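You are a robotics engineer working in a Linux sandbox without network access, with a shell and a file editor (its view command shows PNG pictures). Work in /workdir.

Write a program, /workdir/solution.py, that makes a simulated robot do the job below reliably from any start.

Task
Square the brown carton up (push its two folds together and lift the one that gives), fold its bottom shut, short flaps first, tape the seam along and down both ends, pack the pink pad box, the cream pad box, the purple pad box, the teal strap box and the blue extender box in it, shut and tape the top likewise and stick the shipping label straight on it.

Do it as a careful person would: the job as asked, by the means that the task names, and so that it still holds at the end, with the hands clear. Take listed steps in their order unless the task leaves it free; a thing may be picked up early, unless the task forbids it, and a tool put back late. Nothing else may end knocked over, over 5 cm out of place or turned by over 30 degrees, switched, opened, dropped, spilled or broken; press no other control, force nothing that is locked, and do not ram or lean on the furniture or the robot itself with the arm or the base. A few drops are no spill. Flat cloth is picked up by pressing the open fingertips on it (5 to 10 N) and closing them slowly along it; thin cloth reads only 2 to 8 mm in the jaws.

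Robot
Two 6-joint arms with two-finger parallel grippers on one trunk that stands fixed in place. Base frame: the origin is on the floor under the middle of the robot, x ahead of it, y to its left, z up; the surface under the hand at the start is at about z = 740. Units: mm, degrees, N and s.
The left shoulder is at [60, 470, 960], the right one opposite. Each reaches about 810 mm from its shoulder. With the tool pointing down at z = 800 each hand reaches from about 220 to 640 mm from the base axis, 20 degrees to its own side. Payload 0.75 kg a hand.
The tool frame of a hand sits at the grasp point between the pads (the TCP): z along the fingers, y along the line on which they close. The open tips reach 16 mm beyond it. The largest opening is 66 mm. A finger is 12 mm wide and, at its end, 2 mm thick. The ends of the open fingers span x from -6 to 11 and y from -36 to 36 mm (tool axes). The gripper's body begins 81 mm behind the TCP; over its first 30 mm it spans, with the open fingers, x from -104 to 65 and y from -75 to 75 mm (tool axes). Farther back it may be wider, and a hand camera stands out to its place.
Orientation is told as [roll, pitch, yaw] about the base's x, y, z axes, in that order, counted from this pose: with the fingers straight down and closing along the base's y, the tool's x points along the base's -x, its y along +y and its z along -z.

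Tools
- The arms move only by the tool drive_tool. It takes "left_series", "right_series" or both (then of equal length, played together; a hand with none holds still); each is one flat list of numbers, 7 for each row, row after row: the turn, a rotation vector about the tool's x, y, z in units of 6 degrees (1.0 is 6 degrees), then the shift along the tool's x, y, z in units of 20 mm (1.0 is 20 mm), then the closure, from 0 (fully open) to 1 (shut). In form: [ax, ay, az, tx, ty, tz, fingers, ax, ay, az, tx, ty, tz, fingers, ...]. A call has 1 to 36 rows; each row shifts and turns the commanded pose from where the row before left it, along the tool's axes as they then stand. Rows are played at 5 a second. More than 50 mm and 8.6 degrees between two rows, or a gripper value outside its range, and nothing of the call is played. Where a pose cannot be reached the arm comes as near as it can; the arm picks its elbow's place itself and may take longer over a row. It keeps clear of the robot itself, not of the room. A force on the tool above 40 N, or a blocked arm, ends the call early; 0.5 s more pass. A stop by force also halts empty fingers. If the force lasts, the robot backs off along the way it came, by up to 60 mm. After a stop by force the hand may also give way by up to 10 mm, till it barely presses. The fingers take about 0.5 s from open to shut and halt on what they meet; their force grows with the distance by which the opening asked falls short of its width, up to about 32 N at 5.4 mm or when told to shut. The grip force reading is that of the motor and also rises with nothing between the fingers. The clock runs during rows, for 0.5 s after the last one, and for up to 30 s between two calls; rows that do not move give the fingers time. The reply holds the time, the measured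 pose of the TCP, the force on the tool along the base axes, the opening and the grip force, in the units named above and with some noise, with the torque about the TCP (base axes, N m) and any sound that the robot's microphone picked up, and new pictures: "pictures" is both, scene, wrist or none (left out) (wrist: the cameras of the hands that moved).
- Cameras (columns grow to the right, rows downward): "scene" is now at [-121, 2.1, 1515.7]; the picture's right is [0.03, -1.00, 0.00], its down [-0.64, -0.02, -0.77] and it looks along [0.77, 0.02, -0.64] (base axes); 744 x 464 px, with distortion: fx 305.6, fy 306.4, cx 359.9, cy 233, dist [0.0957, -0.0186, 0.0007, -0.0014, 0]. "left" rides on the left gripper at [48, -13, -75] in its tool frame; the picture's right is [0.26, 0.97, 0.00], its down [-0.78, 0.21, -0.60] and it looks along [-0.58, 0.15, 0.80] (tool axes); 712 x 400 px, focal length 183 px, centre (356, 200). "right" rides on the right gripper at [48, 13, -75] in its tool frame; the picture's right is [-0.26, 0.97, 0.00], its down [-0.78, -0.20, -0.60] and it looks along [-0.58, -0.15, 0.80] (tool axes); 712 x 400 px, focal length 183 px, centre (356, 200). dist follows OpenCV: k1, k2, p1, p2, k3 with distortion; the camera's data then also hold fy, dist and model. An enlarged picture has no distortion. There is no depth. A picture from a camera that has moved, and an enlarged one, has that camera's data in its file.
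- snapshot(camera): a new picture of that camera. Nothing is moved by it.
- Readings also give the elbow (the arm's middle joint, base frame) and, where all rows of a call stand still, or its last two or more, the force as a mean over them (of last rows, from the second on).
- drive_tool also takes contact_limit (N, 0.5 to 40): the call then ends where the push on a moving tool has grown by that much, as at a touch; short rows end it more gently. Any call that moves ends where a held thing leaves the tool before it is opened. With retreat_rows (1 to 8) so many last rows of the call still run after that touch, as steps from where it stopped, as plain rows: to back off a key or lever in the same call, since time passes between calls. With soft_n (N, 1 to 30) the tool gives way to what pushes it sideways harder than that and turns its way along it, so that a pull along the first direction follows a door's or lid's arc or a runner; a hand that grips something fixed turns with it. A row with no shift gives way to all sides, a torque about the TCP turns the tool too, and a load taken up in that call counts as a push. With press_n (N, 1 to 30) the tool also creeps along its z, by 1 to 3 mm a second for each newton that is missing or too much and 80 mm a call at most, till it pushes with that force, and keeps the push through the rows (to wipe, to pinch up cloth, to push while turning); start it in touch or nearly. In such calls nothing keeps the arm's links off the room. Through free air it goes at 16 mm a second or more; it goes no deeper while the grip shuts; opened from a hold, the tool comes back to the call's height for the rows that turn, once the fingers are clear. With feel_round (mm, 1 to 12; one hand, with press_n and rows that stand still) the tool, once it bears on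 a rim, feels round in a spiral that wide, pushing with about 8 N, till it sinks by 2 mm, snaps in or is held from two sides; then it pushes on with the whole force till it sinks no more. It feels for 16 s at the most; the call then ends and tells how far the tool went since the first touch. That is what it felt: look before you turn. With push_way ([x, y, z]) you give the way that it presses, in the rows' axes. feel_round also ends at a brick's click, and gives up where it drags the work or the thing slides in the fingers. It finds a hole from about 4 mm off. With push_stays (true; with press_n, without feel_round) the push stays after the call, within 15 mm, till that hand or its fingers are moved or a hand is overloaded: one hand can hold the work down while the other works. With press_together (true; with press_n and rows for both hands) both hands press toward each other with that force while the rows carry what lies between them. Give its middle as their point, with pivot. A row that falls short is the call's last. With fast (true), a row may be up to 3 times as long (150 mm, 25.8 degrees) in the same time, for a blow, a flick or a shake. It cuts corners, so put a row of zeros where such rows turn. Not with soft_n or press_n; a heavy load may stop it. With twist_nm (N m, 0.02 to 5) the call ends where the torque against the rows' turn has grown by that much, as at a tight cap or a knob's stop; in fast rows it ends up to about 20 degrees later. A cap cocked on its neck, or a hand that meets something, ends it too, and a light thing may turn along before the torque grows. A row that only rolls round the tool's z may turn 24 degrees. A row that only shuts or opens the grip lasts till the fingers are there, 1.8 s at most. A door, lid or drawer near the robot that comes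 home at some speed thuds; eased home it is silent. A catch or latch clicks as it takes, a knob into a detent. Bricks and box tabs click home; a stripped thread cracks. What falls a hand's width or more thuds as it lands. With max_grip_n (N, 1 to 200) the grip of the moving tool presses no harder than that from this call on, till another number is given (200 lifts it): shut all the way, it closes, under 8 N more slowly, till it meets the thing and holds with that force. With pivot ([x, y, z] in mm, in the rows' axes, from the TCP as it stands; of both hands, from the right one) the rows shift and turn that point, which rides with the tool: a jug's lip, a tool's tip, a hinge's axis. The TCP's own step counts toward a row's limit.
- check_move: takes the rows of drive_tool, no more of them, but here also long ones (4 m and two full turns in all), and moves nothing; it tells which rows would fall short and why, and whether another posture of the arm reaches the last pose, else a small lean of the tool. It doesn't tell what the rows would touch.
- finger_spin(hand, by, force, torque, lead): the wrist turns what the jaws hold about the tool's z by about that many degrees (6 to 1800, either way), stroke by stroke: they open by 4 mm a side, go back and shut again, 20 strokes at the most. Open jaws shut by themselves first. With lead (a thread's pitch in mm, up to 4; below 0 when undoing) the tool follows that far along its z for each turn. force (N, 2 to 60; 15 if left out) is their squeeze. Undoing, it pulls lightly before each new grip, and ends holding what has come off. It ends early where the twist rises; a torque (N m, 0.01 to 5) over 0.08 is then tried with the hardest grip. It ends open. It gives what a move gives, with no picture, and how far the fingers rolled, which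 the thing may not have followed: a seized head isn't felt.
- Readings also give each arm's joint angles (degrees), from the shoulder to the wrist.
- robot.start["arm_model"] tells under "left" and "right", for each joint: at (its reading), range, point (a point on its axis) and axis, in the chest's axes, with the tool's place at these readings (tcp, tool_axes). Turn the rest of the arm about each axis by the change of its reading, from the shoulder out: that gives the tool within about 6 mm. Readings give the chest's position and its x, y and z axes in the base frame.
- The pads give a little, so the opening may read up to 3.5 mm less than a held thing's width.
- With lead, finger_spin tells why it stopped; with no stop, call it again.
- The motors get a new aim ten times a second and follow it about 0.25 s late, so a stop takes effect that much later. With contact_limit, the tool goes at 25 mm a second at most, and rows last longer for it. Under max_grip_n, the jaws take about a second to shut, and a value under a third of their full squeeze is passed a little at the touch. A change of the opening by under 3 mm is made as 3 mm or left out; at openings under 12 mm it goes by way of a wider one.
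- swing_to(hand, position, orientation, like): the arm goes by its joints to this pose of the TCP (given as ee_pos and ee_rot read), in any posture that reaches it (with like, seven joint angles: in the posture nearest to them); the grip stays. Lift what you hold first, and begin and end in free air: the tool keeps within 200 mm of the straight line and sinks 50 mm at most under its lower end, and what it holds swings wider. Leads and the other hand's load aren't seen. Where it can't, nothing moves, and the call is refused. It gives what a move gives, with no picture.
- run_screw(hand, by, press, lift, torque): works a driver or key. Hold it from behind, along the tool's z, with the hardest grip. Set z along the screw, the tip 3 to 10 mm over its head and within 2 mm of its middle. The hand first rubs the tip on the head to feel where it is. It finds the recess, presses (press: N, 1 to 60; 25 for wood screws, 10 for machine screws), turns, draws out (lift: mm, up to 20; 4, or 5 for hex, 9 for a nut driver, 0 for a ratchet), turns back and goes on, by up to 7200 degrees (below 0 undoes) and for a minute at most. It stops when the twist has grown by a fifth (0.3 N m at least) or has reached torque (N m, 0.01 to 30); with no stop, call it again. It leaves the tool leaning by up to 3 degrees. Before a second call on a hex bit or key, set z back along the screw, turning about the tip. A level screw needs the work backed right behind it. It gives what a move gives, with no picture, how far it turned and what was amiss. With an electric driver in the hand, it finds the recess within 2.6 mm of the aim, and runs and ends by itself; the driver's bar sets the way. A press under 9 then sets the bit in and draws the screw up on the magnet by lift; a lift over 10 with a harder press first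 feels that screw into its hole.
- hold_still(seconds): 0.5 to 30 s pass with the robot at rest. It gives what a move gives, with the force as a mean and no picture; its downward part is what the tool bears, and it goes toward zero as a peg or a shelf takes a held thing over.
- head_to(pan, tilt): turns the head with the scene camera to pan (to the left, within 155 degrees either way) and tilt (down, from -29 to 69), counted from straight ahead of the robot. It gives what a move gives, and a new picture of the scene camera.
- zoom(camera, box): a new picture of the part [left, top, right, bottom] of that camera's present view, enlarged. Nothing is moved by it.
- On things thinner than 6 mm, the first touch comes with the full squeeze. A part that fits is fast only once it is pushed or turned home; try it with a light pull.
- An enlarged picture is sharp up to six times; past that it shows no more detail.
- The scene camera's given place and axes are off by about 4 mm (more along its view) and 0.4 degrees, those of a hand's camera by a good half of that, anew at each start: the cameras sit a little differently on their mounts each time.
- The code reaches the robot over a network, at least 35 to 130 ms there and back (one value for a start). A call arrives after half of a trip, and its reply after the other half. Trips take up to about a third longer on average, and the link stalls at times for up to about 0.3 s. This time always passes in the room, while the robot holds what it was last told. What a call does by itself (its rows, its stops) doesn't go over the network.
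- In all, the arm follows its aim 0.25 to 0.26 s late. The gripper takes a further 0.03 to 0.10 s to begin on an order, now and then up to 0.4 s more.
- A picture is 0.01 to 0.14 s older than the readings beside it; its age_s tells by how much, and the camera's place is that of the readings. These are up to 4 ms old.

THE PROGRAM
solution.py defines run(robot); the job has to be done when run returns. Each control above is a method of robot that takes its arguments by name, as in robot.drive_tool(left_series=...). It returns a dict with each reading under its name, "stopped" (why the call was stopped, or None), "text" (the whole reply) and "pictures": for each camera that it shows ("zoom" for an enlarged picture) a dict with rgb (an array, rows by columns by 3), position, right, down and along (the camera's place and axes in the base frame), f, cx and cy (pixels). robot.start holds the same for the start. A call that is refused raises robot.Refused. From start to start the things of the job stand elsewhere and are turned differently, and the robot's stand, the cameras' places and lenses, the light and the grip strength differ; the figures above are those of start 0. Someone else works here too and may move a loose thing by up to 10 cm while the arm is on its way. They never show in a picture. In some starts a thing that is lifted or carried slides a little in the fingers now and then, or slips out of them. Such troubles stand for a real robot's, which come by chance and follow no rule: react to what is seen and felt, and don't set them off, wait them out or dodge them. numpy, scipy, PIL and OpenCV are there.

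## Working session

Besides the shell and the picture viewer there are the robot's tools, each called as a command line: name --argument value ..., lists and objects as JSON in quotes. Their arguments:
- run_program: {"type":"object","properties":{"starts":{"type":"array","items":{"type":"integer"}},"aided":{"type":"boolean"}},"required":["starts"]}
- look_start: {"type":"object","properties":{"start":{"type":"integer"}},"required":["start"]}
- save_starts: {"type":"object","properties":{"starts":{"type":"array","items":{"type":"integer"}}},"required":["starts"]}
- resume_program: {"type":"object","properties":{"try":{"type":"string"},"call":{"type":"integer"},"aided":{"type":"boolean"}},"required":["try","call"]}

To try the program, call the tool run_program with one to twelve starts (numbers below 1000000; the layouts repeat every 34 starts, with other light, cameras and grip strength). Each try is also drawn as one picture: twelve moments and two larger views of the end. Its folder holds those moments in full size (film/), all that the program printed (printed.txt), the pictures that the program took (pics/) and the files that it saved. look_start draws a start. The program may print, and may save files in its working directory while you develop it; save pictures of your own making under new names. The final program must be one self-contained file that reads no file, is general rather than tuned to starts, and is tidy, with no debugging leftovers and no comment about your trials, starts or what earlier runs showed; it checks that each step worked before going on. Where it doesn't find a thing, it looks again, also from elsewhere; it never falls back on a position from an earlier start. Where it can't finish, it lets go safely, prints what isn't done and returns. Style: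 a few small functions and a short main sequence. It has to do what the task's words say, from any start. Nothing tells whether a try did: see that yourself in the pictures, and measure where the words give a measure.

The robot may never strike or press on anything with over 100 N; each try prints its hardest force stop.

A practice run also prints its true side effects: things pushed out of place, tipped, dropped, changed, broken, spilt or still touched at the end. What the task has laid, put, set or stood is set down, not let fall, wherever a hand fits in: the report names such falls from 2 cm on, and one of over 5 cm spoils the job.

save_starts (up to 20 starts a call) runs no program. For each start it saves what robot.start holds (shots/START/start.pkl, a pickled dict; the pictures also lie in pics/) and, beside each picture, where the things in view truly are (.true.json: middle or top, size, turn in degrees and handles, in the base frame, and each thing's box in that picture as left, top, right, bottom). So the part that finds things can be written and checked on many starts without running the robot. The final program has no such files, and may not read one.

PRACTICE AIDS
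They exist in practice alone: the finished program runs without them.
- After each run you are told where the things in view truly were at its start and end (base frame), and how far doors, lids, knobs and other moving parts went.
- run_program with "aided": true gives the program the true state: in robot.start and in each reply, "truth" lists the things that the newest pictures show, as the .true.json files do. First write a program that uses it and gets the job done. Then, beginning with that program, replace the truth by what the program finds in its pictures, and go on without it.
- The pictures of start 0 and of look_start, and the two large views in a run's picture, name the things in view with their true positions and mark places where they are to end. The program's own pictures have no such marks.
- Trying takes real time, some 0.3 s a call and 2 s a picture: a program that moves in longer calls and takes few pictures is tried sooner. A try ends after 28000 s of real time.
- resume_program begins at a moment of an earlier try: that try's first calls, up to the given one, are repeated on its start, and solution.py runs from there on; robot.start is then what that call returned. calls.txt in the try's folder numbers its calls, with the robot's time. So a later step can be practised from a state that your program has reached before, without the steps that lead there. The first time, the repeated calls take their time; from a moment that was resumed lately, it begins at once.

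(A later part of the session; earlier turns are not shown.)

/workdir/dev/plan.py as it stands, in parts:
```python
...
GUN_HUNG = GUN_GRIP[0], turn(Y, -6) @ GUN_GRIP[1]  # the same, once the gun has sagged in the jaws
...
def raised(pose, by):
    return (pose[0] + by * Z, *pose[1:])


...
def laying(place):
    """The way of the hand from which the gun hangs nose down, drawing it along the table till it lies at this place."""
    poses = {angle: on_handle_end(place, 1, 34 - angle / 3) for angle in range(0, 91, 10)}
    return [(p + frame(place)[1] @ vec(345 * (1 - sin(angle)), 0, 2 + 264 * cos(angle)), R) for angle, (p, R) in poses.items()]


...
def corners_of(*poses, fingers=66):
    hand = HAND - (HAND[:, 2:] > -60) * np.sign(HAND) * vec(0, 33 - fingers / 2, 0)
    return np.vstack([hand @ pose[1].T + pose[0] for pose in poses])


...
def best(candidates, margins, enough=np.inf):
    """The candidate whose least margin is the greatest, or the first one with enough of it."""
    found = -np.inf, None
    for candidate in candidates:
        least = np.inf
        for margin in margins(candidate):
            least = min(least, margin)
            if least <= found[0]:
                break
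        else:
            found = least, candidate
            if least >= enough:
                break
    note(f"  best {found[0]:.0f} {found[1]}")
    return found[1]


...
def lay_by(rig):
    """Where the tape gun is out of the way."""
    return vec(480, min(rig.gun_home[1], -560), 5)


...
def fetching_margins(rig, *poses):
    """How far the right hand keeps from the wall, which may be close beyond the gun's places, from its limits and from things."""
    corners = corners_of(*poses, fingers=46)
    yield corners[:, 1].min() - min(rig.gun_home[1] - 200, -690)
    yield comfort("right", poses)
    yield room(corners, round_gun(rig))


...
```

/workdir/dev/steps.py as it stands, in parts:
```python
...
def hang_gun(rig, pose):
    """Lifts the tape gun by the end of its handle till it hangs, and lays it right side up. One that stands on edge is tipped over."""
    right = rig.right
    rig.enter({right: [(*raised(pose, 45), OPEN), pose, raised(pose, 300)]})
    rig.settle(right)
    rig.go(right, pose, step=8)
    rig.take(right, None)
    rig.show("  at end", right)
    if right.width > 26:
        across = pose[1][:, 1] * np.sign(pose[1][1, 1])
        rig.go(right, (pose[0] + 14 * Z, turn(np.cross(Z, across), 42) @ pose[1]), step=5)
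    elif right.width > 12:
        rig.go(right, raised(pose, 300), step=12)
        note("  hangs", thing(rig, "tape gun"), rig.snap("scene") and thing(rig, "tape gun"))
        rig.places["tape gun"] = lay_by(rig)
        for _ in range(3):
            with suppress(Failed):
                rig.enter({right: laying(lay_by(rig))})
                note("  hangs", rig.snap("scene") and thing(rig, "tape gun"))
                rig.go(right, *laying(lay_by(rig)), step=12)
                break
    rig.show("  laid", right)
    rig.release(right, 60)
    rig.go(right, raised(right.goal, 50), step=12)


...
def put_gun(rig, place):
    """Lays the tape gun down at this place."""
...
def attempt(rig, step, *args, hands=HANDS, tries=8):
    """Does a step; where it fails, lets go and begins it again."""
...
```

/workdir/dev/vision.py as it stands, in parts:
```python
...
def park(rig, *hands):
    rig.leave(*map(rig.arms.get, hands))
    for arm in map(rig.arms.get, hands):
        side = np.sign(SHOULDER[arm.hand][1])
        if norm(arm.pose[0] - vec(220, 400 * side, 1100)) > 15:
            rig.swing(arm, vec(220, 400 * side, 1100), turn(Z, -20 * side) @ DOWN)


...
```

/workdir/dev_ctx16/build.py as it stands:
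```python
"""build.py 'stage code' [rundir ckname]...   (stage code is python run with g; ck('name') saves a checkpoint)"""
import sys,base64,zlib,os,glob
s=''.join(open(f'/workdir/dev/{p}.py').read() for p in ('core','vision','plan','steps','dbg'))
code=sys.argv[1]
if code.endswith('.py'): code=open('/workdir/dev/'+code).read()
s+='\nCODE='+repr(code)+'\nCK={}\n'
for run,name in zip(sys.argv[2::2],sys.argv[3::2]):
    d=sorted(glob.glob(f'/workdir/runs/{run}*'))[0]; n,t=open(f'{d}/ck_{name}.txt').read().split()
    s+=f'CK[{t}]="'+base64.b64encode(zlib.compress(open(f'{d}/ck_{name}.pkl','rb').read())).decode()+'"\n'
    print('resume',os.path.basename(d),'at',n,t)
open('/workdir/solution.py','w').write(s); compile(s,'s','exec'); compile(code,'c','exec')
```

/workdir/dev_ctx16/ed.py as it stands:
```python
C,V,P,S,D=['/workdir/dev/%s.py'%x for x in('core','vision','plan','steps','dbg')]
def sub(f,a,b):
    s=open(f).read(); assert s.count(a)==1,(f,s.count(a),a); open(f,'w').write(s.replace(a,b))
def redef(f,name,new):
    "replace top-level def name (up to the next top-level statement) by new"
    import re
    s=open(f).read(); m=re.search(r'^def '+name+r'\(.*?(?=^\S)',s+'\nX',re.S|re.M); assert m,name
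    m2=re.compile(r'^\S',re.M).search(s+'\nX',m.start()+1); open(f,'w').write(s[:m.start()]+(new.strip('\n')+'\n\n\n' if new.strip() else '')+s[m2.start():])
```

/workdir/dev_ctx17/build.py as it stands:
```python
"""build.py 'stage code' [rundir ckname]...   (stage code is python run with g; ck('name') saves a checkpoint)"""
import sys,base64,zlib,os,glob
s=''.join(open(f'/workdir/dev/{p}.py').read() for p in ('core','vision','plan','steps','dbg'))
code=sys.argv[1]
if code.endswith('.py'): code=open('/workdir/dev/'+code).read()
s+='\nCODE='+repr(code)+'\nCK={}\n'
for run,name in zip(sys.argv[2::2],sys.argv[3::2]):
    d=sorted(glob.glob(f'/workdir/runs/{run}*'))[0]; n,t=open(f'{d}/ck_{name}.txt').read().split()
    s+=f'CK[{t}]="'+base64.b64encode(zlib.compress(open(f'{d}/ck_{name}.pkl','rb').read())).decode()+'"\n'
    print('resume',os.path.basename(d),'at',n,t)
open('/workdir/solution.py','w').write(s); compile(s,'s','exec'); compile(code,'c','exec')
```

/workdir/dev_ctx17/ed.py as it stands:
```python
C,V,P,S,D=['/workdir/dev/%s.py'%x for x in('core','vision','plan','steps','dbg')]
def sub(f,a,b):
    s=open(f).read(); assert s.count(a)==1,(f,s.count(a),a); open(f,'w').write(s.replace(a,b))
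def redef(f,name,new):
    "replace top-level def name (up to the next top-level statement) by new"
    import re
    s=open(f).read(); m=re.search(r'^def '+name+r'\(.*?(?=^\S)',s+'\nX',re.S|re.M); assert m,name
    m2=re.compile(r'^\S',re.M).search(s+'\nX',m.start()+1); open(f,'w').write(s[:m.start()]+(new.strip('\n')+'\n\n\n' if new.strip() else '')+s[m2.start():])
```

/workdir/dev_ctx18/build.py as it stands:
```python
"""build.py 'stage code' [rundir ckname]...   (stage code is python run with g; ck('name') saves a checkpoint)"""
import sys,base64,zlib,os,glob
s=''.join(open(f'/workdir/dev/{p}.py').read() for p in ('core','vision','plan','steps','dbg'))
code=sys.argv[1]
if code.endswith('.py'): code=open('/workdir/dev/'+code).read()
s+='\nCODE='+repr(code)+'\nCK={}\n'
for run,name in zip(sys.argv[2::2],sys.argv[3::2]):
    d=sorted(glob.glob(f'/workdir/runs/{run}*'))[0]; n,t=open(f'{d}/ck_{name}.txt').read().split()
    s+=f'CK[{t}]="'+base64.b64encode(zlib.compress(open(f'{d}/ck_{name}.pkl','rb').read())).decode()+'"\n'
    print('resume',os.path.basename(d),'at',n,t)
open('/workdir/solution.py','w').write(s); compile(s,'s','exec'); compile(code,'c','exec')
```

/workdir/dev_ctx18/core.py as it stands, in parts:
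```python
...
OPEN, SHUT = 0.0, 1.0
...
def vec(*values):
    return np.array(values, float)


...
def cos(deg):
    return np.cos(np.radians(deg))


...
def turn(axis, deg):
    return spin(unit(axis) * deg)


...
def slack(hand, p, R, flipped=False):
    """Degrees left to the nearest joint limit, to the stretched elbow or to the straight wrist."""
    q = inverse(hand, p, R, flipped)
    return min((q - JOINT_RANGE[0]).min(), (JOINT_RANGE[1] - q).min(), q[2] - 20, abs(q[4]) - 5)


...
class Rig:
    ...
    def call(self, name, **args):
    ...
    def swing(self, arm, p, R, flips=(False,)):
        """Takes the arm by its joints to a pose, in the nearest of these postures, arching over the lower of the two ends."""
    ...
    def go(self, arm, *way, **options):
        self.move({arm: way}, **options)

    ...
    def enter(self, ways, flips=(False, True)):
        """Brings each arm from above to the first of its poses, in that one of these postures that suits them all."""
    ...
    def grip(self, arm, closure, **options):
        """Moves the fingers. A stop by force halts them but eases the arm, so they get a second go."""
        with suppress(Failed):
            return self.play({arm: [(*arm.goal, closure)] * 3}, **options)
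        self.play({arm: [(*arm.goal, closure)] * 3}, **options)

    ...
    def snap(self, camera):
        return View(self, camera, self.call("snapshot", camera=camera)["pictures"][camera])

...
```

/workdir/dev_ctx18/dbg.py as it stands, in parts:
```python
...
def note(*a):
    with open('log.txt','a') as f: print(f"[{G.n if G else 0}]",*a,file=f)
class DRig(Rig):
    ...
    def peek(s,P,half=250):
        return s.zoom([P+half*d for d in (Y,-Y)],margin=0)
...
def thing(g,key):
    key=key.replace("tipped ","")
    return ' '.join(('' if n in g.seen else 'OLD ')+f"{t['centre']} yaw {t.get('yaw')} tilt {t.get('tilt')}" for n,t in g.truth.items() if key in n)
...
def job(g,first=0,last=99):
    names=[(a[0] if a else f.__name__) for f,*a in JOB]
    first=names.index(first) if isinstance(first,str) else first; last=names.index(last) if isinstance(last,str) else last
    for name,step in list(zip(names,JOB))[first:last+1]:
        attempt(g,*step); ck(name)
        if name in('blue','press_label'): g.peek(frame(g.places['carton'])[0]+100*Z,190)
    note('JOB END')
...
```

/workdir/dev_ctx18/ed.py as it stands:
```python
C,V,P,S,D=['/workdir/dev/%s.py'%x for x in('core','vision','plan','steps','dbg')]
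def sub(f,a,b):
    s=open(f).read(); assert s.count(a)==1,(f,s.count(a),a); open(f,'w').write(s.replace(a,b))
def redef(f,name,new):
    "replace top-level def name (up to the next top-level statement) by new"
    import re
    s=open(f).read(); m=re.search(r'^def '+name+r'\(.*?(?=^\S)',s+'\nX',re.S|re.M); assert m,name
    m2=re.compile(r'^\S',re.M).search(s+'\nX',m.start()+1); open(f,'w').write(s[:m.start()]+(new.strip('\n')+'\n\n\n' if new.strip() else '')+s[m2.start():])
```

```bash
cd /workdir; cat > /tmp/ed2.py <<'E'
exec(open('dev/ed.py').read())
sub(P,'0, 2 + 264 * cos(angle))','0, 15 + 272 * cos(angle))')
sub(S,'''                rig.enter({right: laying(lay_by(rig))})
                note("  hangs", rig.snap("scene") and thing(rig, "tape gun"))
                rig.go(right, *laying(lay_by(rig)), step=12)''','''                rig.enter({right: way})
                note("  hangs", rig.snap("scene") and thing(rig, "tape gun"))
                rig.go(right, *way, step=12)''')
sub(S,'''        rig.places["tape gun"] = lay_by(rig)
''','''        place = rig.places["tape gun"] = lay_by(rig) * vec(1, 1, 0)
        way = laying(place)
''')
sub(P,'''    note(f"  best {found[0]:.0f} {found[1]}")''','''    note(f"  best {found[0]:.0f} {found[1]}".replace(chr(10), " ")[:90])''')
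E
python3 /tmp/ed2.py
cat > dev/e141.py <<'E'
job(g,0,1)
g.places['carton']=g.places['flat carton']*[1,1,0]+[0,60,0]
rs=np.random.RandomState(int(abs(g.places['tape gun'][1])))
for k in range(4):
    attempt(g,take_gun,hands=('right',),tries=3); note('TAKEN',k)
    if k==3: break
    r=g.right; y=lay_by(g)[1]
    for t in range(200):
        G_=turn(Z,rs.uniform(-40,110))@turn(Y,rs.uniform(0,60))@turn(X,rs.uniform(-110,110))
        c=vec(rs.uniform(420,520),y+rs.uniform(-50,30),rs.uniform(930,1020))
        pose=c+G_@GUN_HUNG[0],G_@GUN_HUNG[1]
        if min(fetching_margins(g,pose))>10 and slack('right',*pose)>10 and corners_of(pose)[:,2].min()>800 and abs(G_[2,1])>0.75: break
    g.swing(r,*raised(pose,60)); g.go(r,pose); r.source=None
    g.grip(r,OPEN); g.call('hold_still',seconds=1.5); park(g,'right'); g.peek(vec(450,y,760),300); note('DROPPED',k,t,thing(g,'tape gun'))
put_gun(g,g.gun_home); note('END',thing(g,'tape gun'))
E
python3 dev/build.py e141.py
```

```text
(no output)
```

run_program --starts '[168,167,171,172,165]' --aided true

```text
start 168: the program ran to its end; ended at 406 s after 285 calls; force stops 0; side effects: none; picture: runs/114_start168/film.png
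truly, at the start (base frame, mm): pink pad box middle [515.0, 173.0, 767.0], turned 2.0 degrees; brown carton inside top [392.0, -140.0, 828.0], turned -114.0 degrees; cream pad box middle [370.0, 173.0, 767.0], turned -3.0 degrees; purple pad box middle [560.0, 87.0, 767.0], turned 0.0 degrees; teal strap box middle [437.0, 87.0, 764.0], turned 3.0 degrees; blue extender box middle [325.0, 87.0, 764.0], turned -4.0 degrees; shipping label middle [698.0, -383.0, 815.0], turned -75.0 degrees; brown carton left bottom flap middle [365.0, -90.0, 749.0], turned to 0.0 degrees (shut 90.0, open 0.0); brown carton front bottom flap middle [347.0, -120.0, 742.0], turned to 0.0 degrees (shut 90.0, open 0.0); brown carton back bottom flap middle [277.0, -275.0, 752.0], turned to 0.0 degrees (shut 90.0, open 0.0); brown carton left wall middle [447.0, -127.0, 749.0], turned to 2.0 degrees (shut 90.0, open 0.0); goods board middle [445.0, 130.0, 744.0], turned -90.0 degrees; brown carton back wall middle [362.0, -313.0, 752.0], turned to 178.0 degrees (shut 90.0, open 0.0); brown carton left top flap middle [529.0, -164.0, 749.0], turned to 0.0 degrees (shut 90.0, open 0.0); brown carton front top flap middle [518.0, -197.0, 742.0], turned to 0.0 degrees (shut 90.0, open 0.0); brown carton back top flap middle [448.0, -352.0, 752.0], turned to 0.0 degrees (shut 90.0, open 0.0)
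truly, at the end (base frame, mm): pink pad box middle [515.0, 173.0, 767.0], turned 2.0 degrees; brown carton inside top [392.0, -140.0, 828.0], turned -114.0 degrees; cream pad box middle [370.0, 173.0, 767.0], turned -3.0 degrees; purple pad box middle [560.0, 87.0, 767.0], turned 0.0 degrees; teal strap box middle [437.0, 87.0, 764.0], turned 3.0 degrees; blue extender box middle [325.0, 87.0, 764.0], turned -4.0 degrees; shipping label middle [698.0, -383.0, 815.0], turned -75.0 degrees; brown carton right bottom flap middle [266.0, -308.0, 745.0], turned to -0.0 degrees (shut 90.0, open 0.0); brown carton back bottom flap middle [277.0, -275.0, 752.0], turned to 0.0 degrees (shut 90.0, open 0.0); brown carton back wall middle [362.0, -313.0, 752.0], turned to 178.0 degrees (shut 90.0, open 0.0); brown carton back top flap middle [448.0, -352.0, 752.0], turned to 0.0 degrees (shut 90.0, open 0.0)
truly, parts that move: brown carton left bottom flap turns from 90 (shut) to 0 (open) degrees: 0 at the start, 0 to 0 on the way, 0 at the end; brown carton front bottom flap turns from 90 (shut) to 0 (open) degrees: 0 at the start, 0 to 0 on the way, 0 at the end; brown carton back bottom flap turns from 90 (shut) to 0 (open) degrees: 0 at the start, 0 to 0 on the way, 0 at the end; brown carton left wall turns from 90 (shut) to 0 (open) degrees: 2 at the start, 2 to 2 on the way, 2 at the end; brown carton back wall turns from 90 (shut) to 0 (open) degrees: 178 at the start, 178 to 178 on the way, 178 at the end; brown carton left top flap turns from 90 (shut) to 0 (open) degrees: 0 at the start, 0 to 0 on the way, 0 at the end; brown carton front top flap turns from 90 (shut) to 0 (open) degrees: 0 at the start, 0 to 0 on the way, 0 at the end; brown carton back top flap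 turns from 90 (shut) to 0 (open) degrees: 0 at the start, 0 to 0 on the way, 0 at the end
take_gun: the tape gun cannot be got at
take_gun: the tape gun cannot be got at
take_gun: the tape gun cannot be got at
EXC Failed('take_gun did not work')

start 167: the program ran to its end; ended at 570 s after 386 calls; force stops 1, the hardest at 43 N; side effects: none; picture: runs/114_start167/film.png
truly, at the start (base frame, mm): brown carton middle [423.0, -13.0, 742.0], turned -83.0 degrees; pink pad box middle [515.0, 273.0, 767.0], turned 2.0 degrees; brown carton inside top [379.0, -19.0, 828.0], turned -83.0 degrees; cream pad box middle [370.0, 273.0, 767.0], turned -3.0 degrees; purple pad box middle [560.0, 187.0, 767.0], turned 0.0 degrees; teal strap box middle [437.0, 187.0, 764.0], turned 3.0 degrees; blue extender box middle [325.0, 187.0, 764.0], turned -4.0 degrees; shipping label middle [695.0, -305.0, 815.0], turned -86.0 degrees; goods board middle [445.0, 230.0, 744.0], turned -90.0 degrees; brown carton front bottom flap middle [330.0, -25.0, 742.0], turned to 0.0 degrees (shut 90.0, open 0.0); brown carton left bottom flap middle [330.0, 11.0, 749.0], turned to 0.0 degrees (shut 90.0, open 0.0); brown carton back bottom flap middle [351.0, -193.0, 752.0], turned to 0.0 degrees (shut 90.0, open 0.0); brown carton left wall middle [419.0, 22.0, 749.0], turned to 2.0 degrees (shut 90.0, open 0.0); brown carton left top flap middle [508.0, 33.0, 749.0], turned to 0.0 degrees (shut 90.0, open 0.0); brown carton back wall middle [444.0, -182.0, 752.0], turned to 178.0 degrees (shut 90.0, open 0.0); brown carton front top flap middle [517.0, -2.0, 742.0], turned to 0.0 degrees (shut 90.0, open 0.0)
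truly, at the end (base frame, mm): pink pad box middle [515.0, 273.0, 767.0], turned 2.0 degrees; brown carton inside top [379.0, -19.0, 828.0], turned -83.0 degrees; cream pad box middle [370.0, 273.0, 767.0], turned -3.0 degrees; purple pad box middle [560.0, 187.0, 767.0], turned 0.0 degrees; teal strap box middle [437.0, 187.0, 764.0], turned 3.0 degrees; blue extender box middle [325.0, 187.0, 764.0], turned -4.0 degrees; shipping label middle [695.0, -305.0, 815.0], turned -86.0 degrees; brown carton right bottom flap middle [360.0, -228.0, 745.0], turned to -0.0 degrees (shut 90.0, open 0.0); red tape gun middle [456.0, -371.0, 769.0], turned -1.0 degrees; brown carton back bottom flap middle [351.0, -193.0, 752.0], turned to 0.0 degrees (shut 90.0, open 0.0)
truly, parts that move: brown carton front bottom flap turns from 90 (shut) to 0 (open) degrees: 0 at the start, 0 to 0 on the way, 0 at the end; brown carton left bottom flap turns from 90 (shut) to 0 (open) degrees: 0 at the start, 0 to 0 on the way, 0 at the end; brown carton back bottom flap turns from 90 (shut) to 0 (open) degrees: 0 at the start, 0 to 0 on the way, 0 at the end; brown carton left wall turns from 90 (shut) to 0 (open) degrees: 2 at the start, 2 to 2 on the way, 2 at the end; brown carton left top flap turns from 90 (shut) to 0 (open) degrees: 0 at the start, 0 to 0 on the way, 0 at the end; brown carton back wall turns from 90 (shut) to 0 (open) degrees: 178 at the start, 178 to 178 on the way, 178 at the end; brown carton front top flap turns from 90 (shut) to 0 (open) degrees: 0 at the start, 0 to 0 on the way, 0 at the end; brown carton right bottom flap turns from 90 (shut) to 0 (open) degrees: -0 at the start, -0 to -0 on the way, -0 at the end
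take_gun: the tape gun cannot be got at

start 171: the program ran to its end; ended at 302 s after 222 calls; force stops 2, the hardest at 44 N; side effects: none; picture: runs/114_start171/film.png
truly, at the start (base frame, mm): brown carton middle [406.0, 25.0, 742.0], turned -87.0 degrees; pink pad box middle [510.0, 335.0, 767.0], turned 0.0 degrees; brown carton inside top [361.0, 23.0, 828.0], turned -87.0 degrees; cream pad box middle [365.0, 339.0, 767.0], turned -5.0 degrees; purple pad box middle [553.0, 247.0, 767.0], turned -2.0 degrees; teal strap box middle [430.0, 251.0, 764.0], turned 1.0 degrees; blue extender box middle [318.0, 254.0, 764.0], turned -6.0 degrees; shipping label middle [678.0, -259.0, 815.0], turned -103.0 degrees; goods board middle [439.0, 294.0, 744.0], turned -92.0 degrees; brown carton front bottom flap middle [312.0, 20.0, 742.0], turned to 0.0 degrees (shut 90.0, open 0.0); brown carton back bottom flap middle [322.0, -150.0, 752.0], turned to 0.0 degrees (shut 90.0, open 0.0); brown carton left bottom flap middle [314.0, 55.0, 749.0], turned to 0.0 degrees (shut 90.0, open 0.0); brown carton back wall middle [415.0, -144.0, 752.0], turned to 178.0 degrees (shut 90.0, open 0.0); brown carton left wall middle [404.0, 60.0, 749.0], turned to 2.0 degrees (shut 90.0, open 0.0); brown carton front top flap middle [499.0, 31.0, 742.0], turned to 0.0 degrees (shut 90.0, open 0.0); brown carton back top flap middle [509.0, -139.0, 752.0], turned to 0.0 degrees (shut 90.0, open 0.0)
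truly, at the end (base frame, mm): pink pad box middle [510.0, 335.0, 767.0], turned 0.0 degrees; brown carton inside top [361.0, 23.0, 828.0], turned -87.0 degrees; cream pad box middle [365.0, 339.0, 767.0], turned -5.0 degrees; purple pad box middle [553.0, 247.0, 767.0], turned -2.0 degrees; teal strap box middle [430.0, 251.0, 764.0], turned 1.0 degrees; blue extender box middle [318.0, 254.0, 764.0], turned -6.0 degrees; shipping label middle [678.0, -259.0, 815.0], turned -103.0 degrees; red tape gun middle [432.0, -504.0, 789.0], turned 35.0 degrees; goods board middle [439.0, 294.0, 744.0], turned -92.0 degrees; brown carton back bottom flap middle [322.0, -150.0, 752.0], turned to 0.0 degrees (shut 90.0, open 0.0)
truly, parts that move: brown carton front bottom flap turns from 90 (shut) to 0 (open) degrees: 0 at the start, 0 to 0 on the way, 0 at the end; brown carton back bottom flap turns from 90 (shut) to 0 (open) degrees: 0 at the start, 0 to 0 on the way, 0 at the end; brown carton left bottom flap turns from 90 (shut) to 0 (open) degrees: 0 at the start, 0 to 0 on the way, 0 at the end; brown carton back wall turns from 90 (shut) to 0 (open) degrees: 178 at the start, 178 to 178 on the way, 178 at the end; brown carton left wall turns from 90 (shut) to 0 (open) degrees: 2 at the start, 2 to 2 on the way, 2 at the end; brown carton front top flap turns from 90 (shut) to 0 (open) degrees: 0 at the start, 0 to 0 on the way, 0 at the end; brown carton back top flap turns from 90 (shut) to 0 (open) degrees: 0 at the start, 0 to 0 on the way, 0 at the end; brown carton right bottom flap turns from 90 (shut) to 0 (open) degrees: -0 at the start, -0 to -0 on the way, -0 at the end
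take_gun: the tape gun is not seen in its place
take_gun: a move was cut short: stopped in row 7 (right hand): the held thing left the tool; the commanded pose is now the measured one
take_gun: the tape gun is not seen in its place
take_gun: a move was cut short: stopped in row 2 (right hand): the force on the tool passed its limit at 44 N (the readings are from after the stop); the commanded pose is now the measured one
take_gun: a move was cut short: stopped in row 2 (right hand): the force on the tool passed its limit at 43 N (the readings are from after the stop); the commanded pose is now the measured one
EXC Failed('take_gun did not work')

start 172: the program ran to its end; ended at 437 s after 309 calls; force stops 6, the hardest at 40 N; side effects: none; picture: runs/114_start172/film.png
truly, at the start (base frame, mm): pink pad box middle [493.0, 170.0, 767.0], turned 2.0 degrees; brown carton inside top [354.0, -146.0, 828.0], turned -100.0 degrees; cream pad box middle [348.0, 169.0, 767.0], turned -3.0 degrees; purple pad box middle [538.0, 84.0, 767.0], turned 0.0 degrees; teal strap box middle [415.0, 83.0, 764.0], turned 3.0 degrees; blue extender box middle [303.0, 83.0, 764.0], turned -4.0 degrees; shipping label middle [582.0, -370.0, 815.0], turned -97.0 degrees; brown carton back wall middle [368.0, -321.0, 752.0], turned to 178.0 degrees (shut 90.0, open 0.0); brown carton back top flap middle [460.0, -338.0, 752.0], turned to 0.0 degrees (shut 90.0, open 0.0); brown carton back bottom flap middle [276.0, -304.0, 752.0], turned to 0.0 degrees (shut 90.0, open 0.0); brown carton front top flap middle [491.0, -171.0, 742.0], turned to 0.0 degrees (shut 90.0, open 0.0); brown carton left wall middle [405.0, -119.0, 749.0], turned to 2.0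 degrees (shut 90.0, open 0.0); brown carton left top flap middle [493.0, -135.0, 749.0], turned to 0.0 degrees (shut 90.0, open 0.0); brown carton front bottom flap middle [306.0, -137.0, 742.0], turned to 0.0 degrees (shut 90.0, open 0.0); label feeder middle [608.0, -373.0, 777.0], turned -97.0 degrees; brown carton left bottom flap middle [316.0, -103.0, 749.0], turned to 0.0 degrees (shut 90.0, open 0.0)
truly, at the end (base frame, mm): pink pad box middle [493.0, 170.0, 767.0], turned 2.0 degrees; brown carton inside top [330.0, -121.0, 828.0], turned -84.0 degrees; cream pad box middle [348.0, 169.0, 767.0], turned -3.0 degrees; purple pad box middle [538.0, 84.0, 767.0], turned 0.0 degrees; teal strap box middle [415.0, 83.0, 764.0], turned 3.0 degrees; blue extender box middle [303.0, 83.0, 764.0], turned -4.0 degrees; shipping label middle [582.0, -370.0, 815.0], turned -97.0 degrees; brown carton right bottom flap middle [305.0, -330.0, 745.0], turned to 0.0 degrees (shut 90.0, open 0.0); brown carton back bottom flap middle [297.0, -295.0, 752.0], turned to 0.0 degrees (shut 90.0, open 0.0); brown carton back wall middle [391.0, -286.0, 752.0], turned to 178.0 degrees (shut 90.0, open 0.0); brown carton back top flap middle [484.0, -277.0, 752.0], turned to 0.1 degrees (shut 90.0, open 0.0)
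truly, parts that move: brown carton back wall turns from 90 (shut) to 0 (open) degrees: 178 at the start, 178 to 178 on the way, 178 at the end; brown carton back top flap turns from 90 (shut) to 0 (open) degrees: 0 at the start, 0 to 0.1 on the way, 0.1 at the end; brown carton back bottom flap turns from 90 (shut) to 0 (open) degrees: 0 at the start, 0 to 0 on the way, 0 at the end; brown carton front top flap turns from 90 (shut) to 0 (open) degrees: 0 at the start, 0 to 0 on the way, 0 at the end; brown carton left wall turns from 90 (shut) to 0 (open) degrees: 2 at the start, 2 to 2 on the way, 2 at the end; brown carton left top flap turns from 90 (shut) to 0 (open) degrees: 0 at the start, 0 to 0 on the way, 0 at the end; brown carton front bottom flap turns from 90 (shut) to 0 (open) degrees: 0 at the start, 0 to 0.1 on the way, 0.1 at the end; brown carton left bottom flap turns from 90 (shut) to 0 (open) degrees: 0 at the start, 0 to 0 on the way, 0 at the end
take_gun: a move was cut short: stopped in row 3 (right hand): the force on the tool passed its limit at 40 N (the readings are from after the stop); the commanded pose is now the measured one
take_gun: a move was cut short: stopped in row 10 (right hand): the force on the tool passed its limit at 40 N (the readings are from after the stop); the commanded pose is now the measured one
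take_gun: a move was cut short: stopped in row 4 (right hand): the force on the tool passed its limit at 40 N (the readings are from after the stop); the commanded pose is now the measured one
EXC Failed('take_gun did not work')

start 165: the program ran to its end; ended at 354 s after 274 calls; force stops 0; side effects: order gun on the floor; picture: runs/114_start165/film.png
truly, at the start (base frame, mm): pink pad box middle [513.0, 255.0, 767.0], turned 3.0 degrees; brown carton inside top [429.0, -87.0, 828.0], turned -87.0 degrees; cream pad box middle [368.0, 252.0, 767.0], turned -2.0 degrees; purple pad box middle [559.0, 170.0, 767.0], turned 1.0 degrees; teal strap box middle [436.0, 168.0, 764.0], turned 4.0 degrees; blue extender box middle [324.0, 165.0, 764.0], turned -3.0 degrees; shipping label middle [683.0, -275.0, 815.0], turned -98.0 degrees; brown carton left bottom flap middle [381.0, -55.0, 749.0], turned to 0.0 degrees (shut 90.0, open 0.0); brown carton front bottom flap middle [380.0, -90.0, 742.0], turned to 0.0 degrees (shut 90.0, open 0.0); brown carton back bottom flap middle [390.0, -260.0, 752.0], turned to 0.0 degrees (shut 90.0, open 0.0); brown carton left wall middle [471.0, -50.0, 749.0], turned to 2.0 degrees (shut 90.0, open 0.0); brown carton back wall middle [483.0, -254.0, 752.0], turned to 178.0 degrees (shut 90.0, open 0.0); goods board middle [444.0, 211.0, 744.0], turned -89.0 degrees; brown carton left top flap middle [561.0, -44.0, 749.0], turned to 0.0 degrees (shut 90.0, open 0.0); brown carton front top flap middle [567.0, -79.0, 742.0], turned to 0.0 degrees (shut 90.0, open 0.0); brown carton back top flap middle [577.0, -249.0, 752.0], turned to 0.0 degrees (shut 90.0, open 0.0)
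truly, at the end (base frame, mm): pink pad box middle [513.0, 255.0, 767.0], turned 3.0 degrees; brown carton inside top [424.0, -87.0, 828.0], turned -84.0 degrees; cream pad box middle [368.0, 252.0, 767.0], turned -2.0 degrees; purple pad box middle [559.0, 170.0, 767.0], turned 1.0 degrees; teal strap box middle [436.0, 168.0, 764.0], turned 4.0 degrees; blue extender box middle [324.0, 165.0, 764.0], turned -3.0 degrees; shipping label middle [683.0, -275.0, 815.0], turned -98.0 degrees; brown carton right bottom flap middle [399.0, -295.0, 745.0], turned to -0.0 degrees (shut 90.0, open 0.0); brown carton back bottom flap middle [392.0, -260.0, 752.0], turned to 0.0 degrees (shut 90.0, open 0.0)
truly, parts that move: brown carton left bottom flap turns from 90 (shut) to 0 (open) degrees: 0 at the start, 0 to 0 on the way, 0 at the end; brown carton front bottom flap turns from 90 (shut) to 0 (open) degrees: 0 at the start, 0 to 0 on the way, 0 at the end; brown carton back bottom flap turns from 90 (shut) to 0 (open) degrees: 0 at the start, 0 to 0 on the way, 0 at the end; brown carton left wall turns from 90 (shut) to 0 (open) degrees: 2 at the start, 2 to 2 on the way, 2 at the end; brown carton back wall turns from 90 (shut) to 0 (open) degrees: 178 at the start, 178 to 178 on the way, 178 at the end; brown carton left top flap turns from 90 (shut) to 0 (open) degrees: 0 at the start, 0 to 0 on the way, 0 at the end; brown carton front top flap turns from 90 (shut) to 0 (open) degrees: 0 at the start, 0 to 0 on the way, 0 at the end; brown carton back top flap turns from 90 (shut) to 0 (open) degrees: 0 at the start, 0 to 0 on the way, 0 at the end
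take_gun: the tape gun was not found
take_gun: the tape gun was not found
take_gun: the tape gun was not found
EXC Failed('take_gun did not work')
```

```bash
cd /workdir; for s in 168 167 171 172 165; do echo == $s; sed -n '/CK survey/,$p' runs/114_start$s/log.txt | grep -E "DROPPED|  gun |best .*\(array|at end|TAKEN|FAILED|  seen" | sed 's/\.0//g; s/array//g; s/  */ /g; s/OLD .*//; s/e\[.*\] w/w/' | cut -c1-95 | awk '{printf "%s | ", $0} /DROPPED|TAKEN|FAILED/ {print ""}' | cut -c1-900; done
```

```text
== 168
[46] gun [ 476.7 -536. 8. ] 1 [442, -552, 769] yaw 8 tilt 0 | [50] seen [ 476.7 -536. 8. ] [ 475.5 -535.4 7.4] [442, -552, 769] yaw 8 tilt 0 | [58] TAKEN 0 | 
[67] DROPPED 0 22  | 
[68] gun [ 354.2 -510.7 115.5] -1  | [68] best 19 (([ 354.2, -470.7, 115.5]), (([ 398.7, -626.7, 763. ]), ([[-0.4 | [68] best 34 [(([ 354.2, -510.7, 812. ]), ([[-0.4, 0.9, 0. ], [ 0.9, 0.4 | [79] gun [ 353.5 -509.8 115.6] -1  | [79] best 19 (([ 353.5, -469.8, 115.6]), (([ 398.2, -625.8, 763. ]), ([[-0.4 | [79] best 34 [(([ 353.5, -509.8, 812. ]), ([[-0.4, 0.9, 0. ], [ 0.9, 0.4 | [90] gun [ 353.5 -509.5 115.6] -1  | [90] best 19 (([ 353.5, -469.5, 115.6]), (([ 398.2, -625.5, 763. ]), ([[-0.4 | [90] best 34 [(([ 353.5, -509.5, 812. ]), ([[-0.4, 0.9, 0. ], [ 0.9, 0.4 | [101] gun [ 353.4 -509.5 115.6] -1  | [101] best 19 (([ 353.4, -469.5, 115.6]), (([ 398.2, -625.5, 763. ]), ([[-0.4 | [101] best 34 [(([ 353.4, -509.5, 812. ]), ([[-0.4, 0.9, 0. ], [ 0.9, 0.4 | [112] gun [ 353.5 -509.6 115.6] -1  | [112] best 19 (([ 353.5, -469.6, 115.6]), (([ 398.2, -625.6, 763. ]), ([[-0.4 | [112] best 34 [
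[140] gun [ 353.5 -509.6 115.5] -1  | [140] best 19 (([ 353.5, -469.6, 115.5]), (([ 398.2, -625.6, 763. ]), ([[-0.4 | [140] best 34 [(([ 353.5, -509.6, 812. ]), ([[-0.4, 0.9, 0. ], [ 0.9, 0.4 | [151] gun [ 353.7 -509.6 115.4] -1  | [151] best 19 (([ 353.7, -469.6, 115.4]), (([ 398.1, -625.7, 763. ]), ([[-0.4 | [151] best 34 [(([ 353.7, -509.6, 812. ]), ([[-0.4, 0.9, 0. ], [ 0.9, 0.4 | [162] gun [ 353.5 -509.6 115.6] -1  | [162] best 19 (([ 353.5, -469.6, 115.6]), (([ 398.2, -625.6, 763. ]), ([[-0.4 | [162] best 34 [(([ 353.5, -509.6, 812. ]), ([[-0.4, 0.9, 0. ], [ 0.9, 0.4 | [173] gun [ 353.5 -509.6 115.6] -1  | [173] best 19 (([ 353.5, -469.6, 115.6]), (([ 398.2, -625.6, 763. ]), ([[-0.4 | [173] best 34 [(([ 353.5, -509.6, 812. ]), ([[-0.4, 0.9, 0. ], [ 0.9, 0.4 | [185] gun [ 353.5 -509.5 115.6] -1  | [185] best 19 (([ 353.5, -469.5, 115.6]), (([ 398.2, -625.5, 763. ]), ([[-0.4 | [185] 
[213] gun [ 353.5 -509.5 115.6] -1  | [213] best 19 (([ 353.5, -469.5, 115.6]), (([ 398.2, -625.5, 763. ]), ([[-0.4 | [213] best 34 [(([ 353.5, -509.5, 812. ]), ([[-0.4, 0.9, 0. ], [ 0.9, 0.4 | [224] gun [ 353.6 -509.6 115.5] -1  | [224] best 19 (([ 353.6, -469.6, 115.5]), (([ 398.2, -625.6, 763. ]), ([[-0.4 | [224] best 34 [(([ 353.6, -509.6, 812. ]), ([[-0.4, 0.9, 0. ], [ 0.9, 0.4 | [235] gun [ 353.5 -509.6 115.5] -1  | [235] best 19 (([ 353.5, -469.6, 115.5]), (([ 398.2, -625.6, 763. ]), ([[-0.4 | [235] best 34 [(([ 353.5, -509.6, 812. ]), ([[-0.4, 0.9, 0. ], [ 0.9, 0.4 | [246] gun [ 353.5 -509.6 115.5] -1  | [246] best 19 (([ 353.5, -469.6, 115.5]), (([ 398.1, -625.6, 763. ]), ([[-0.4 | [246] best 34 [(([ 353.5, -509.6, 812. ]), ([[-0.4, 0.9, 0. ], [ 0.9, 0.4 | [257] gun [ 353.4 -509.6 115.6] -1  | [257] best 19 (([ 353.4, -469.6, 115.6]), (([ 398.2, -625.5, 763. ]), ([[-0.4 | [257]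 
== 167
[47] gun [ 498.1 -365.7 -1.9] 1 [458, -375, 769] yaw -2 tilt 0 | [50] seen [ 498.1 -365.7 -1.9] [ 495.5 -365.2 -2. ] [458, -375, 769] yaw -2 tilt 0 | [63] TAKEN 0 | 
[73] DROPPED 0 16 [432, -558, 769] yaw 29 tilt 0 | 
[75] gun [ 462.2 -531.8 29.3] 1 [432, -558, 769] yaw 29 tilt 0 | [75] best 14 (([ 462.2, -491.8, 29.3]), (([ 335.8, -593.5, 763. ]), ([[-0.9 | [75] best 27 [(([ 462.2, -531.8, 812. ]), ([[ 0.9, 0.5, 0. ], [ 0.5, -0.9 | [90] gun [ 462.6 -493.6 29.6] 1 [432, -520, 769] yaw 29 tilt 0 | [90] best 11 (([ 462.6, -493.6, 29.6]), (([ 336.8, -596.2, 763. ]), ([[-0.9 | [97] at end R p[ 338.3 -596. 764.5] w21.7 | [110] gun [ 483. -561.4 2.7] 1 [444, -573, 769] yaw 2 tilt 0 | [114] seen [ 483. -561.4 2.7] [ 479.1 -561.9 2.4] [444, -573, 769] yaw 2 tilt 0 | [124] TAKEN 1 | 
[133] DROPPED 1 11 [496, -525, 789] yaw 33 tilt 90 | 
[134] gun [ 557. -579.1 12.1] -1 [496, -525, 789] yaw 33 tilt 90 | [134] best 23 (([ 557. , -579.1, 12.1]), (([ 394.9, -586.2, 763. ]), ([[ 1.  | [143] at end R p[ 395.5 -587.6 763.5] w37.1 | [151] gun [ 553.1 -553. 22.8] -1 [472, -502, 789] yaw 51 tilt 90 | [151] best 17 (([ 553.1, -553. , 22.8]), (([ 395.1, -590.1, 763. ]), ([[ 0.9 | [158] at end R p[ 396.1 -588.5 762.5] w35.9 | [166] gun [ 544. -529.4 32.3] -1 [461, -495, 789] yaw 57 tilt 90 | [166] best 16 (([ 544. , -529.4, 32.3]), (([ 394.2, -591.9, 763. ]), ([[ 0.8 | [174] at end R p[ 395.7 -593.7 762.5] w35.7 | [182] gun [ 538.3 -515.1 37.8] -1 [451, -490, 789] yaw 63 tilt 90 | [182] best 16 (([ 538.3, -515.1, 37.8]), (([ 395.4, -592. , 763. ]), ([[ 0.8 | [190] at end R p[ 396.6 -595. 762.9] w36.2 | [198] gun [ 533.9 -504.3 42.7] -1 [445, -487, 789] yaw 67 tilt 90 | [198] best 9 (([ 533.9, -504.3, 42.7]), (([ 398. , -593.1, 763. 
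[236] gun [ 534. -494.7 48.6] -1 [446, -485, 789] yaw 72 tilt 90 | [236] best 22 (([ 534. , -494.7, 48.6]), (([ 407.8, -596.8, 763. ]), ([[ 0.6 | [244] at end R p[ 407.6 -595.5 764.4] w35.9 | [252] gun [ 547.2 -507.8 42.6] -1 [459, -490, 789] yaw 66 tilt 90 | [252] best 26 (([ 547.2, -507.8, 42.6]), (([ 411.1, -596.2, 763. ]), ([[ 0.7 | [260] at end R p[ 410.4 -596.4 764.3] w34.5 | [268] gun [ 478.6 -450.3 77.3] -1 [454, -489, 767] yaw 82 tilt 176 | [268] best 12 (([ 478.6, -450.3, 77.3]), (([ 417.1, -600.4, 763. ]), ([[ 0.2 | [276] at end R p[ 417. -600.4 763.1] w21.9 | [296] gun [ 466.1 -559.7 0.8] 1 [426, -570, 769] yaw 0 tilt 0 | [300] seen [ 466.1 -559.7 0.8] [ 463.8 -559.8 0.8] [426, -570, 769] yaw 0 tilt 0 | [310] TAKEN 2 | 
[318] DROPPED 2 13  | 
[319] gun [ 500.9 -601.7 20.9] 1  | [319] best 12 (([ 500.9, -601.7, -9.1]), (([ 338.6, -603. , 763. ]), ([[-0.9 | [319] best 18 [(([ 500.9, -601.7, 812. ]), ([[ 0.4, -0.9, 0. ], [-0.9, -0.4 | [333] gun [ 497.8 -598.7 10.2] 1  | [333] best 24 (([ 497.8, -598.7, -19.8]), (([ 338.1, -569.8, 763. ]), ([[-0.9 | [333] best 21 [(([ 497.8, -598.7, 812. ]), ([[ 0.2, -1. , 0. ], [-1. , -0.2 | [346] gun [ 496.3 -599.2 -2.7] 1  | [346] best 24 (([ 496.3, -559.2, -2.7]), (([ 335.2, -578.7, 763. ]), ([[-1., | [346] best 25 [(([ 496.3, -599.2, 812. ]), ([[-0., -1., 0.], [-1., 0., 0. | [359] gun [ 496. -564. 2.4] 1  | [362] seen [ 496. -564. 2.4] [ 492.7 -563.9 2.4] [457, -575, 769] yaw 2 tilt 0 | [371] TAKEN 3 | 
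== 171
[48] gun [ 477.3 -364.2 2.8] 1 [435, -373, 769] yaw 3 tilt 0 | [51] seen [ 477.3 -364.2 2.8] [ 475.9 -364. 2.8] [435, -373, 769] yaw 3 tilt 0 | [63] TAKEN 0 | 
[71] DROPPED 0 17  | 
[72] gun [ 533.1 -447.2 -2.8] 1  | [75] seen [ 533.1 -447.2 -2.8] [ 532.8 -448. -1.4] [494, -487, 767] yaw 0 tilt 176 | [75] FAILED take_gun the tape gun is not seen in its place C(old) [406, 25, 742] -87 tilt 0 bac | 
[83] gun [ 539.8 -503.1 -3.3] -1  | [83] best 12 (([ 539.8, -503.1, -3.3]), (([ 381.6, -467.1, 763. ]), ([[ 0.8 | [93] at end R p[ 383.1 -468.5 762.9] w21.6 | [112] gun [ 470.5 -561.5 0.8] 1 [430, -569, 769] yaw 1 tilt 0 | [116] seen [ 470.5 -561.5 0.8] [ 469.1 -561.3 0.8] [430, -569, 769] yaw 1 tilt 0 | [122] FAILED take_gun a move was cut short: stopped in row 7 (right hand): the held thing left  | 
[129] gun [ 400.2 -595.3 9. ] 1 [361, -608, 769] yaw 9 tilt 0 | [129] best 9 (([ 440.2, -555.3, 9. ]), (([ 286.4, -606.9, 763. ]), ([[-0.9, | [129] best 15 [(([ 400.2, -595.3, 812. ]), ([[ 1. , 0.2, 0. ], [ 0.2, -1.  | [144] gun [ 439.1 -556.8 9.8] 1 [400, -570, 769] yaw 10 tilt 0 | [144] best 19 (([ 439.1, -516.8, 9.8]), (([ 286.1, -570.7, 763. ]), ([[-1.  | [144] best 35 [(([ 439.1, -556.8, 812. ]), ([[ 0.6, 0.8, 0. ], [ 0.8, -0.6 | [157] gun [ 439. -517.3 10.6] 1 [400, -531, 769] yaw 10 tilt 0 | [161] seen [ 439. -517.3 10.6] [ 437.4 -516.1 10.8] [400, -531, 769] yaw 10 tilt 0 | [169] TAKEN 1 | 
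[179] DROPPED 1 21 [409, -507, 789] yaw 38 tilt 90 | 
[180] gun [ 437.7 -512.8 16.7] 1 [409, -507, 789] yaw 38 tilt 90 | [184] seen [ 437.7 -512.8 16.7] [ 399.1 -518.1 23.2] [409, -507, 789] yaw 38 tilt 90 | [184] FAILED take_gun the tape gun is not seen in its place C(old) [406, 25, 742] -87 tilt 0 | 
[193] gun [ 437.5 -512.4 17. ] 1 [409, -507, 789] yaw 38 tilt 90 | [197] seen [ 437.5 -512.4 17. ] [ 399. -517.9 23.3] [409, -507, 789] yaw 38 tilt 90 | [199] FAILED take_gun a move was cut short: stopped in row 2 (right hand): the force on the too | 
[207] gun [ 441. -513.3 15.8] 1 [421, -505, 789] yaw 37 tilt 90 | [211] seen [ 441. -513.3 15.8] [ 403.4 -520.9 21.1] [421, -505, 789] yaw 37 tilt 90 | [213] FAILED take_gun a move was cut short: stopped in row 2 (right hand): the force on the too | 
== 172
[46] gun [ 395.6 -592.1 3.7] 1 [368, -603, 769] yaw 4 tilt 0 | [50] seen [ 395.6 -592.1 3.7] [ 395.5 -592.6 3.3] [368, -603, 769] yaw 4 tilt 0 | [58] TAKEN 0 | 
[70] DROPPED 0 5  | 
[72] gun [ 500.5 -566.3 121.8] 1  | [72] best 17 (([ 460.5, -566.3, 121.8]), (([ 567.7, -688.1, 763. ]), ([[ 0.5 | [72] best 39 [(([ 500.5, -566.3, 812. ]), ([[-0.5, 0.9, 0. ], [ 0.9, 0.5 | [84] gun [ 459.4 -564.2 122.6] 1  | [84] best 18 (([ 459.4, -564.2, 122.6]), (([ 568.3, -684.5, 763. ]), ([[ 0.5 | [91] at end R p[ 567.7 -684.5 762.5] w21.8 | [105] gun [ 482.8 -594.9 2.2] 1  | [109] seen [ 482.8 -594.9 2.2] [ 482.8 -595.1 1.8] [455, -604, 769] yaw 2 tilt 0 | [118] TAKEN 1 | 
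[129] DROPPED 1 1 [380, -653, 789] yaw 49 tilt 90 | 
[130] gun [ 447.9 -702. 22.3] -1 [380, -653, 789] yaw 49 tilt 90 | [130] best 12 (([ 447.9, -662. , 22.3]), (([ 289.6, -697.7, 763. ]), ([[ 0.9 | [130] best 20 [(([ 447.9, -702. , 812. ]), ([[-0.4, -0.9, 0. ], [-0.9, 0.4 | [153] gun [ 443. -657.6 29.1] -1 [365, -619, 789] yaw 57 tilt 90 | [153] best 9 (([ 443. , -657.6, 29.1]), (([ 290. , -711.8, 763. ]), ([[ 0.8, | [161] at end R p[ 292.8 -712.2 765. ] w34.3 | [169] gun [ 433.4 -641.8 35.1] -1 [356, -611, 789] yaw 62 tilt 90 | [169] best 12 (([ 433.4, -641.8, 35.1]), (([ 287. , -711.7, 763. ]), ([[ 0.8 | [176] at end R p[ 286.1 -711.3 762. ] w34 | [194] gun [ 428.2 -627.2 36.6] -1 [346, -597, 789] yaw 66 tilt 90 | [194] best 11 (([ 428.2, -627.2, 36.6]), (([ 283.6, -700.9, 763. ]), ([[ 0.8 | [201] at end R p[ 284.4 -700.4 763.2] w35.4 | [210] gun [ 367.5 -561. 69.2] -1 [350, -596, 767] yaw 74 tilt 176 | [210] best 14 (([ 367.5, -561. , 
[273] gun [ 834. -576.5 -114.5] -1  | [273] best -7 (([ 754. , -576.5, -54.5]), (([ 683.1, -430.6, 763. ]), ([[ 0.7 | [273] best -7 [(([ 834. , -576.5, 812. ]), ([[-0.4, -0.9, 0. ], [-0.9, 0.4 | [276] FAILED take_gun a move was cut short: stopped in row 10 (right hand): the force on the to | 
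[296] gun [ 818.4 -560.2 -123. ] -1  | [296] best -7 (([ 738.4, -560.2, -63. ]), (([ 689.9, -405.3, 763. ]), ([[ 0.6 | [296] best -7 [(([ 818.4, -560.2, 812. ]), ([[-0.5, -0.8, 0. ], [-0.8, 0.5 | [300] FAILED take_gun a move was cut short: stopped in row 4 (right hand): the force on the too | 
== 165
[46] gun [ 497.1 -467.3 0.9] 1 [452, -479, 769] yaw 0 tilt 0 | [49] seen [ 497.1 -467.3 0.9] [ 496.7 -466.1 0.8] [452, -479, 769] yaw 0 tilt 0 | [65] TAKEN 0 | 
[76] DROPPED 0 4  | 
[77] gun [ 541.7 -535.4 78.7] 1  | [77] best 22 (([ 541.7, -455.4, 78.7]), (([ 536.8, -617.6, 763. ]), ([[-0.2 | [77] best 33 [(([ 541.7, -535.4, 812. ]), ([[ 0.2, 1. , 0. ], [ 1. , -0.2 | [90] gun [ 540.5 -454.3 77.7] 1  | [90] best 22 (([ 540.5, -454.3, 77.7]), (([ 532.7, -616.4, 763. ]), ([[-0.2 | [98] at end R p[ 532.2 -618.5 766.1] w21.6 | [112] gun [ 487. -563.9 0.5] 1 [441, -575, 769] yaw 0 tilt 0 | [115] seen [ 487. -563.9 0.5] [ 487. -562.2 0.4] [441, -575, 769] yaw 0 tilt 0 | [124] TAKEN 1 | 
[133] DROPPED 1 20 [263, -474, 802] yaw -40 tilt 154 | 
[144] gun [ 341.5 -557.3 -39.9] -1 [264, -475, 802] yaw -40 tilt 154 | [144] best 9 (([ 381.5, -557.3, -39.9]), (([ 276.1, -433.9, 763. ]), ([[ 0.8, | [144] best 18 [(([ 341.5, -557.3, 812. ]), ([[ 0.8, -0.6, 0. ], [-0.6, -0.8 | [159] gun [ 337.1 -511.6 -42.5] -1 [303, -476, 767] yaw -42 tilt 175 | [159] best 9 (([ 377.1, -511.6, -42.5]), (([ 277.3, -383.6, 763. ]), ([[ 0.7, | [159] best 29 [(([ 337.1, -511.6, 812. ]), ([[ 0.7, -0.7, 0. ], [-0.7, -0.7 | [174] gun [ 375. -507.2 -41.5] -1 [341, -475, 767] yaw -42 tilt 176 | [174] best 23 (([ 375. , -507.2, -41.5]), (([ 273.2, -380.8, 763. ]), ([[ 0.7 | [182] at end R p[ 274.7 -381. 762.5] w22 | [215] FAILED take_gun the tape gun was not found C(old) [469, -82, 742] -84 tilt 0 | 
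[241] FAILED take_gun the tape gun was not found C(old) [469, -82, 742] -84 tilt 0 | 
[267] FAILED take_gun the tape gun was not found C(old) [469, -82, 742] -84 tilt 0 | 
```

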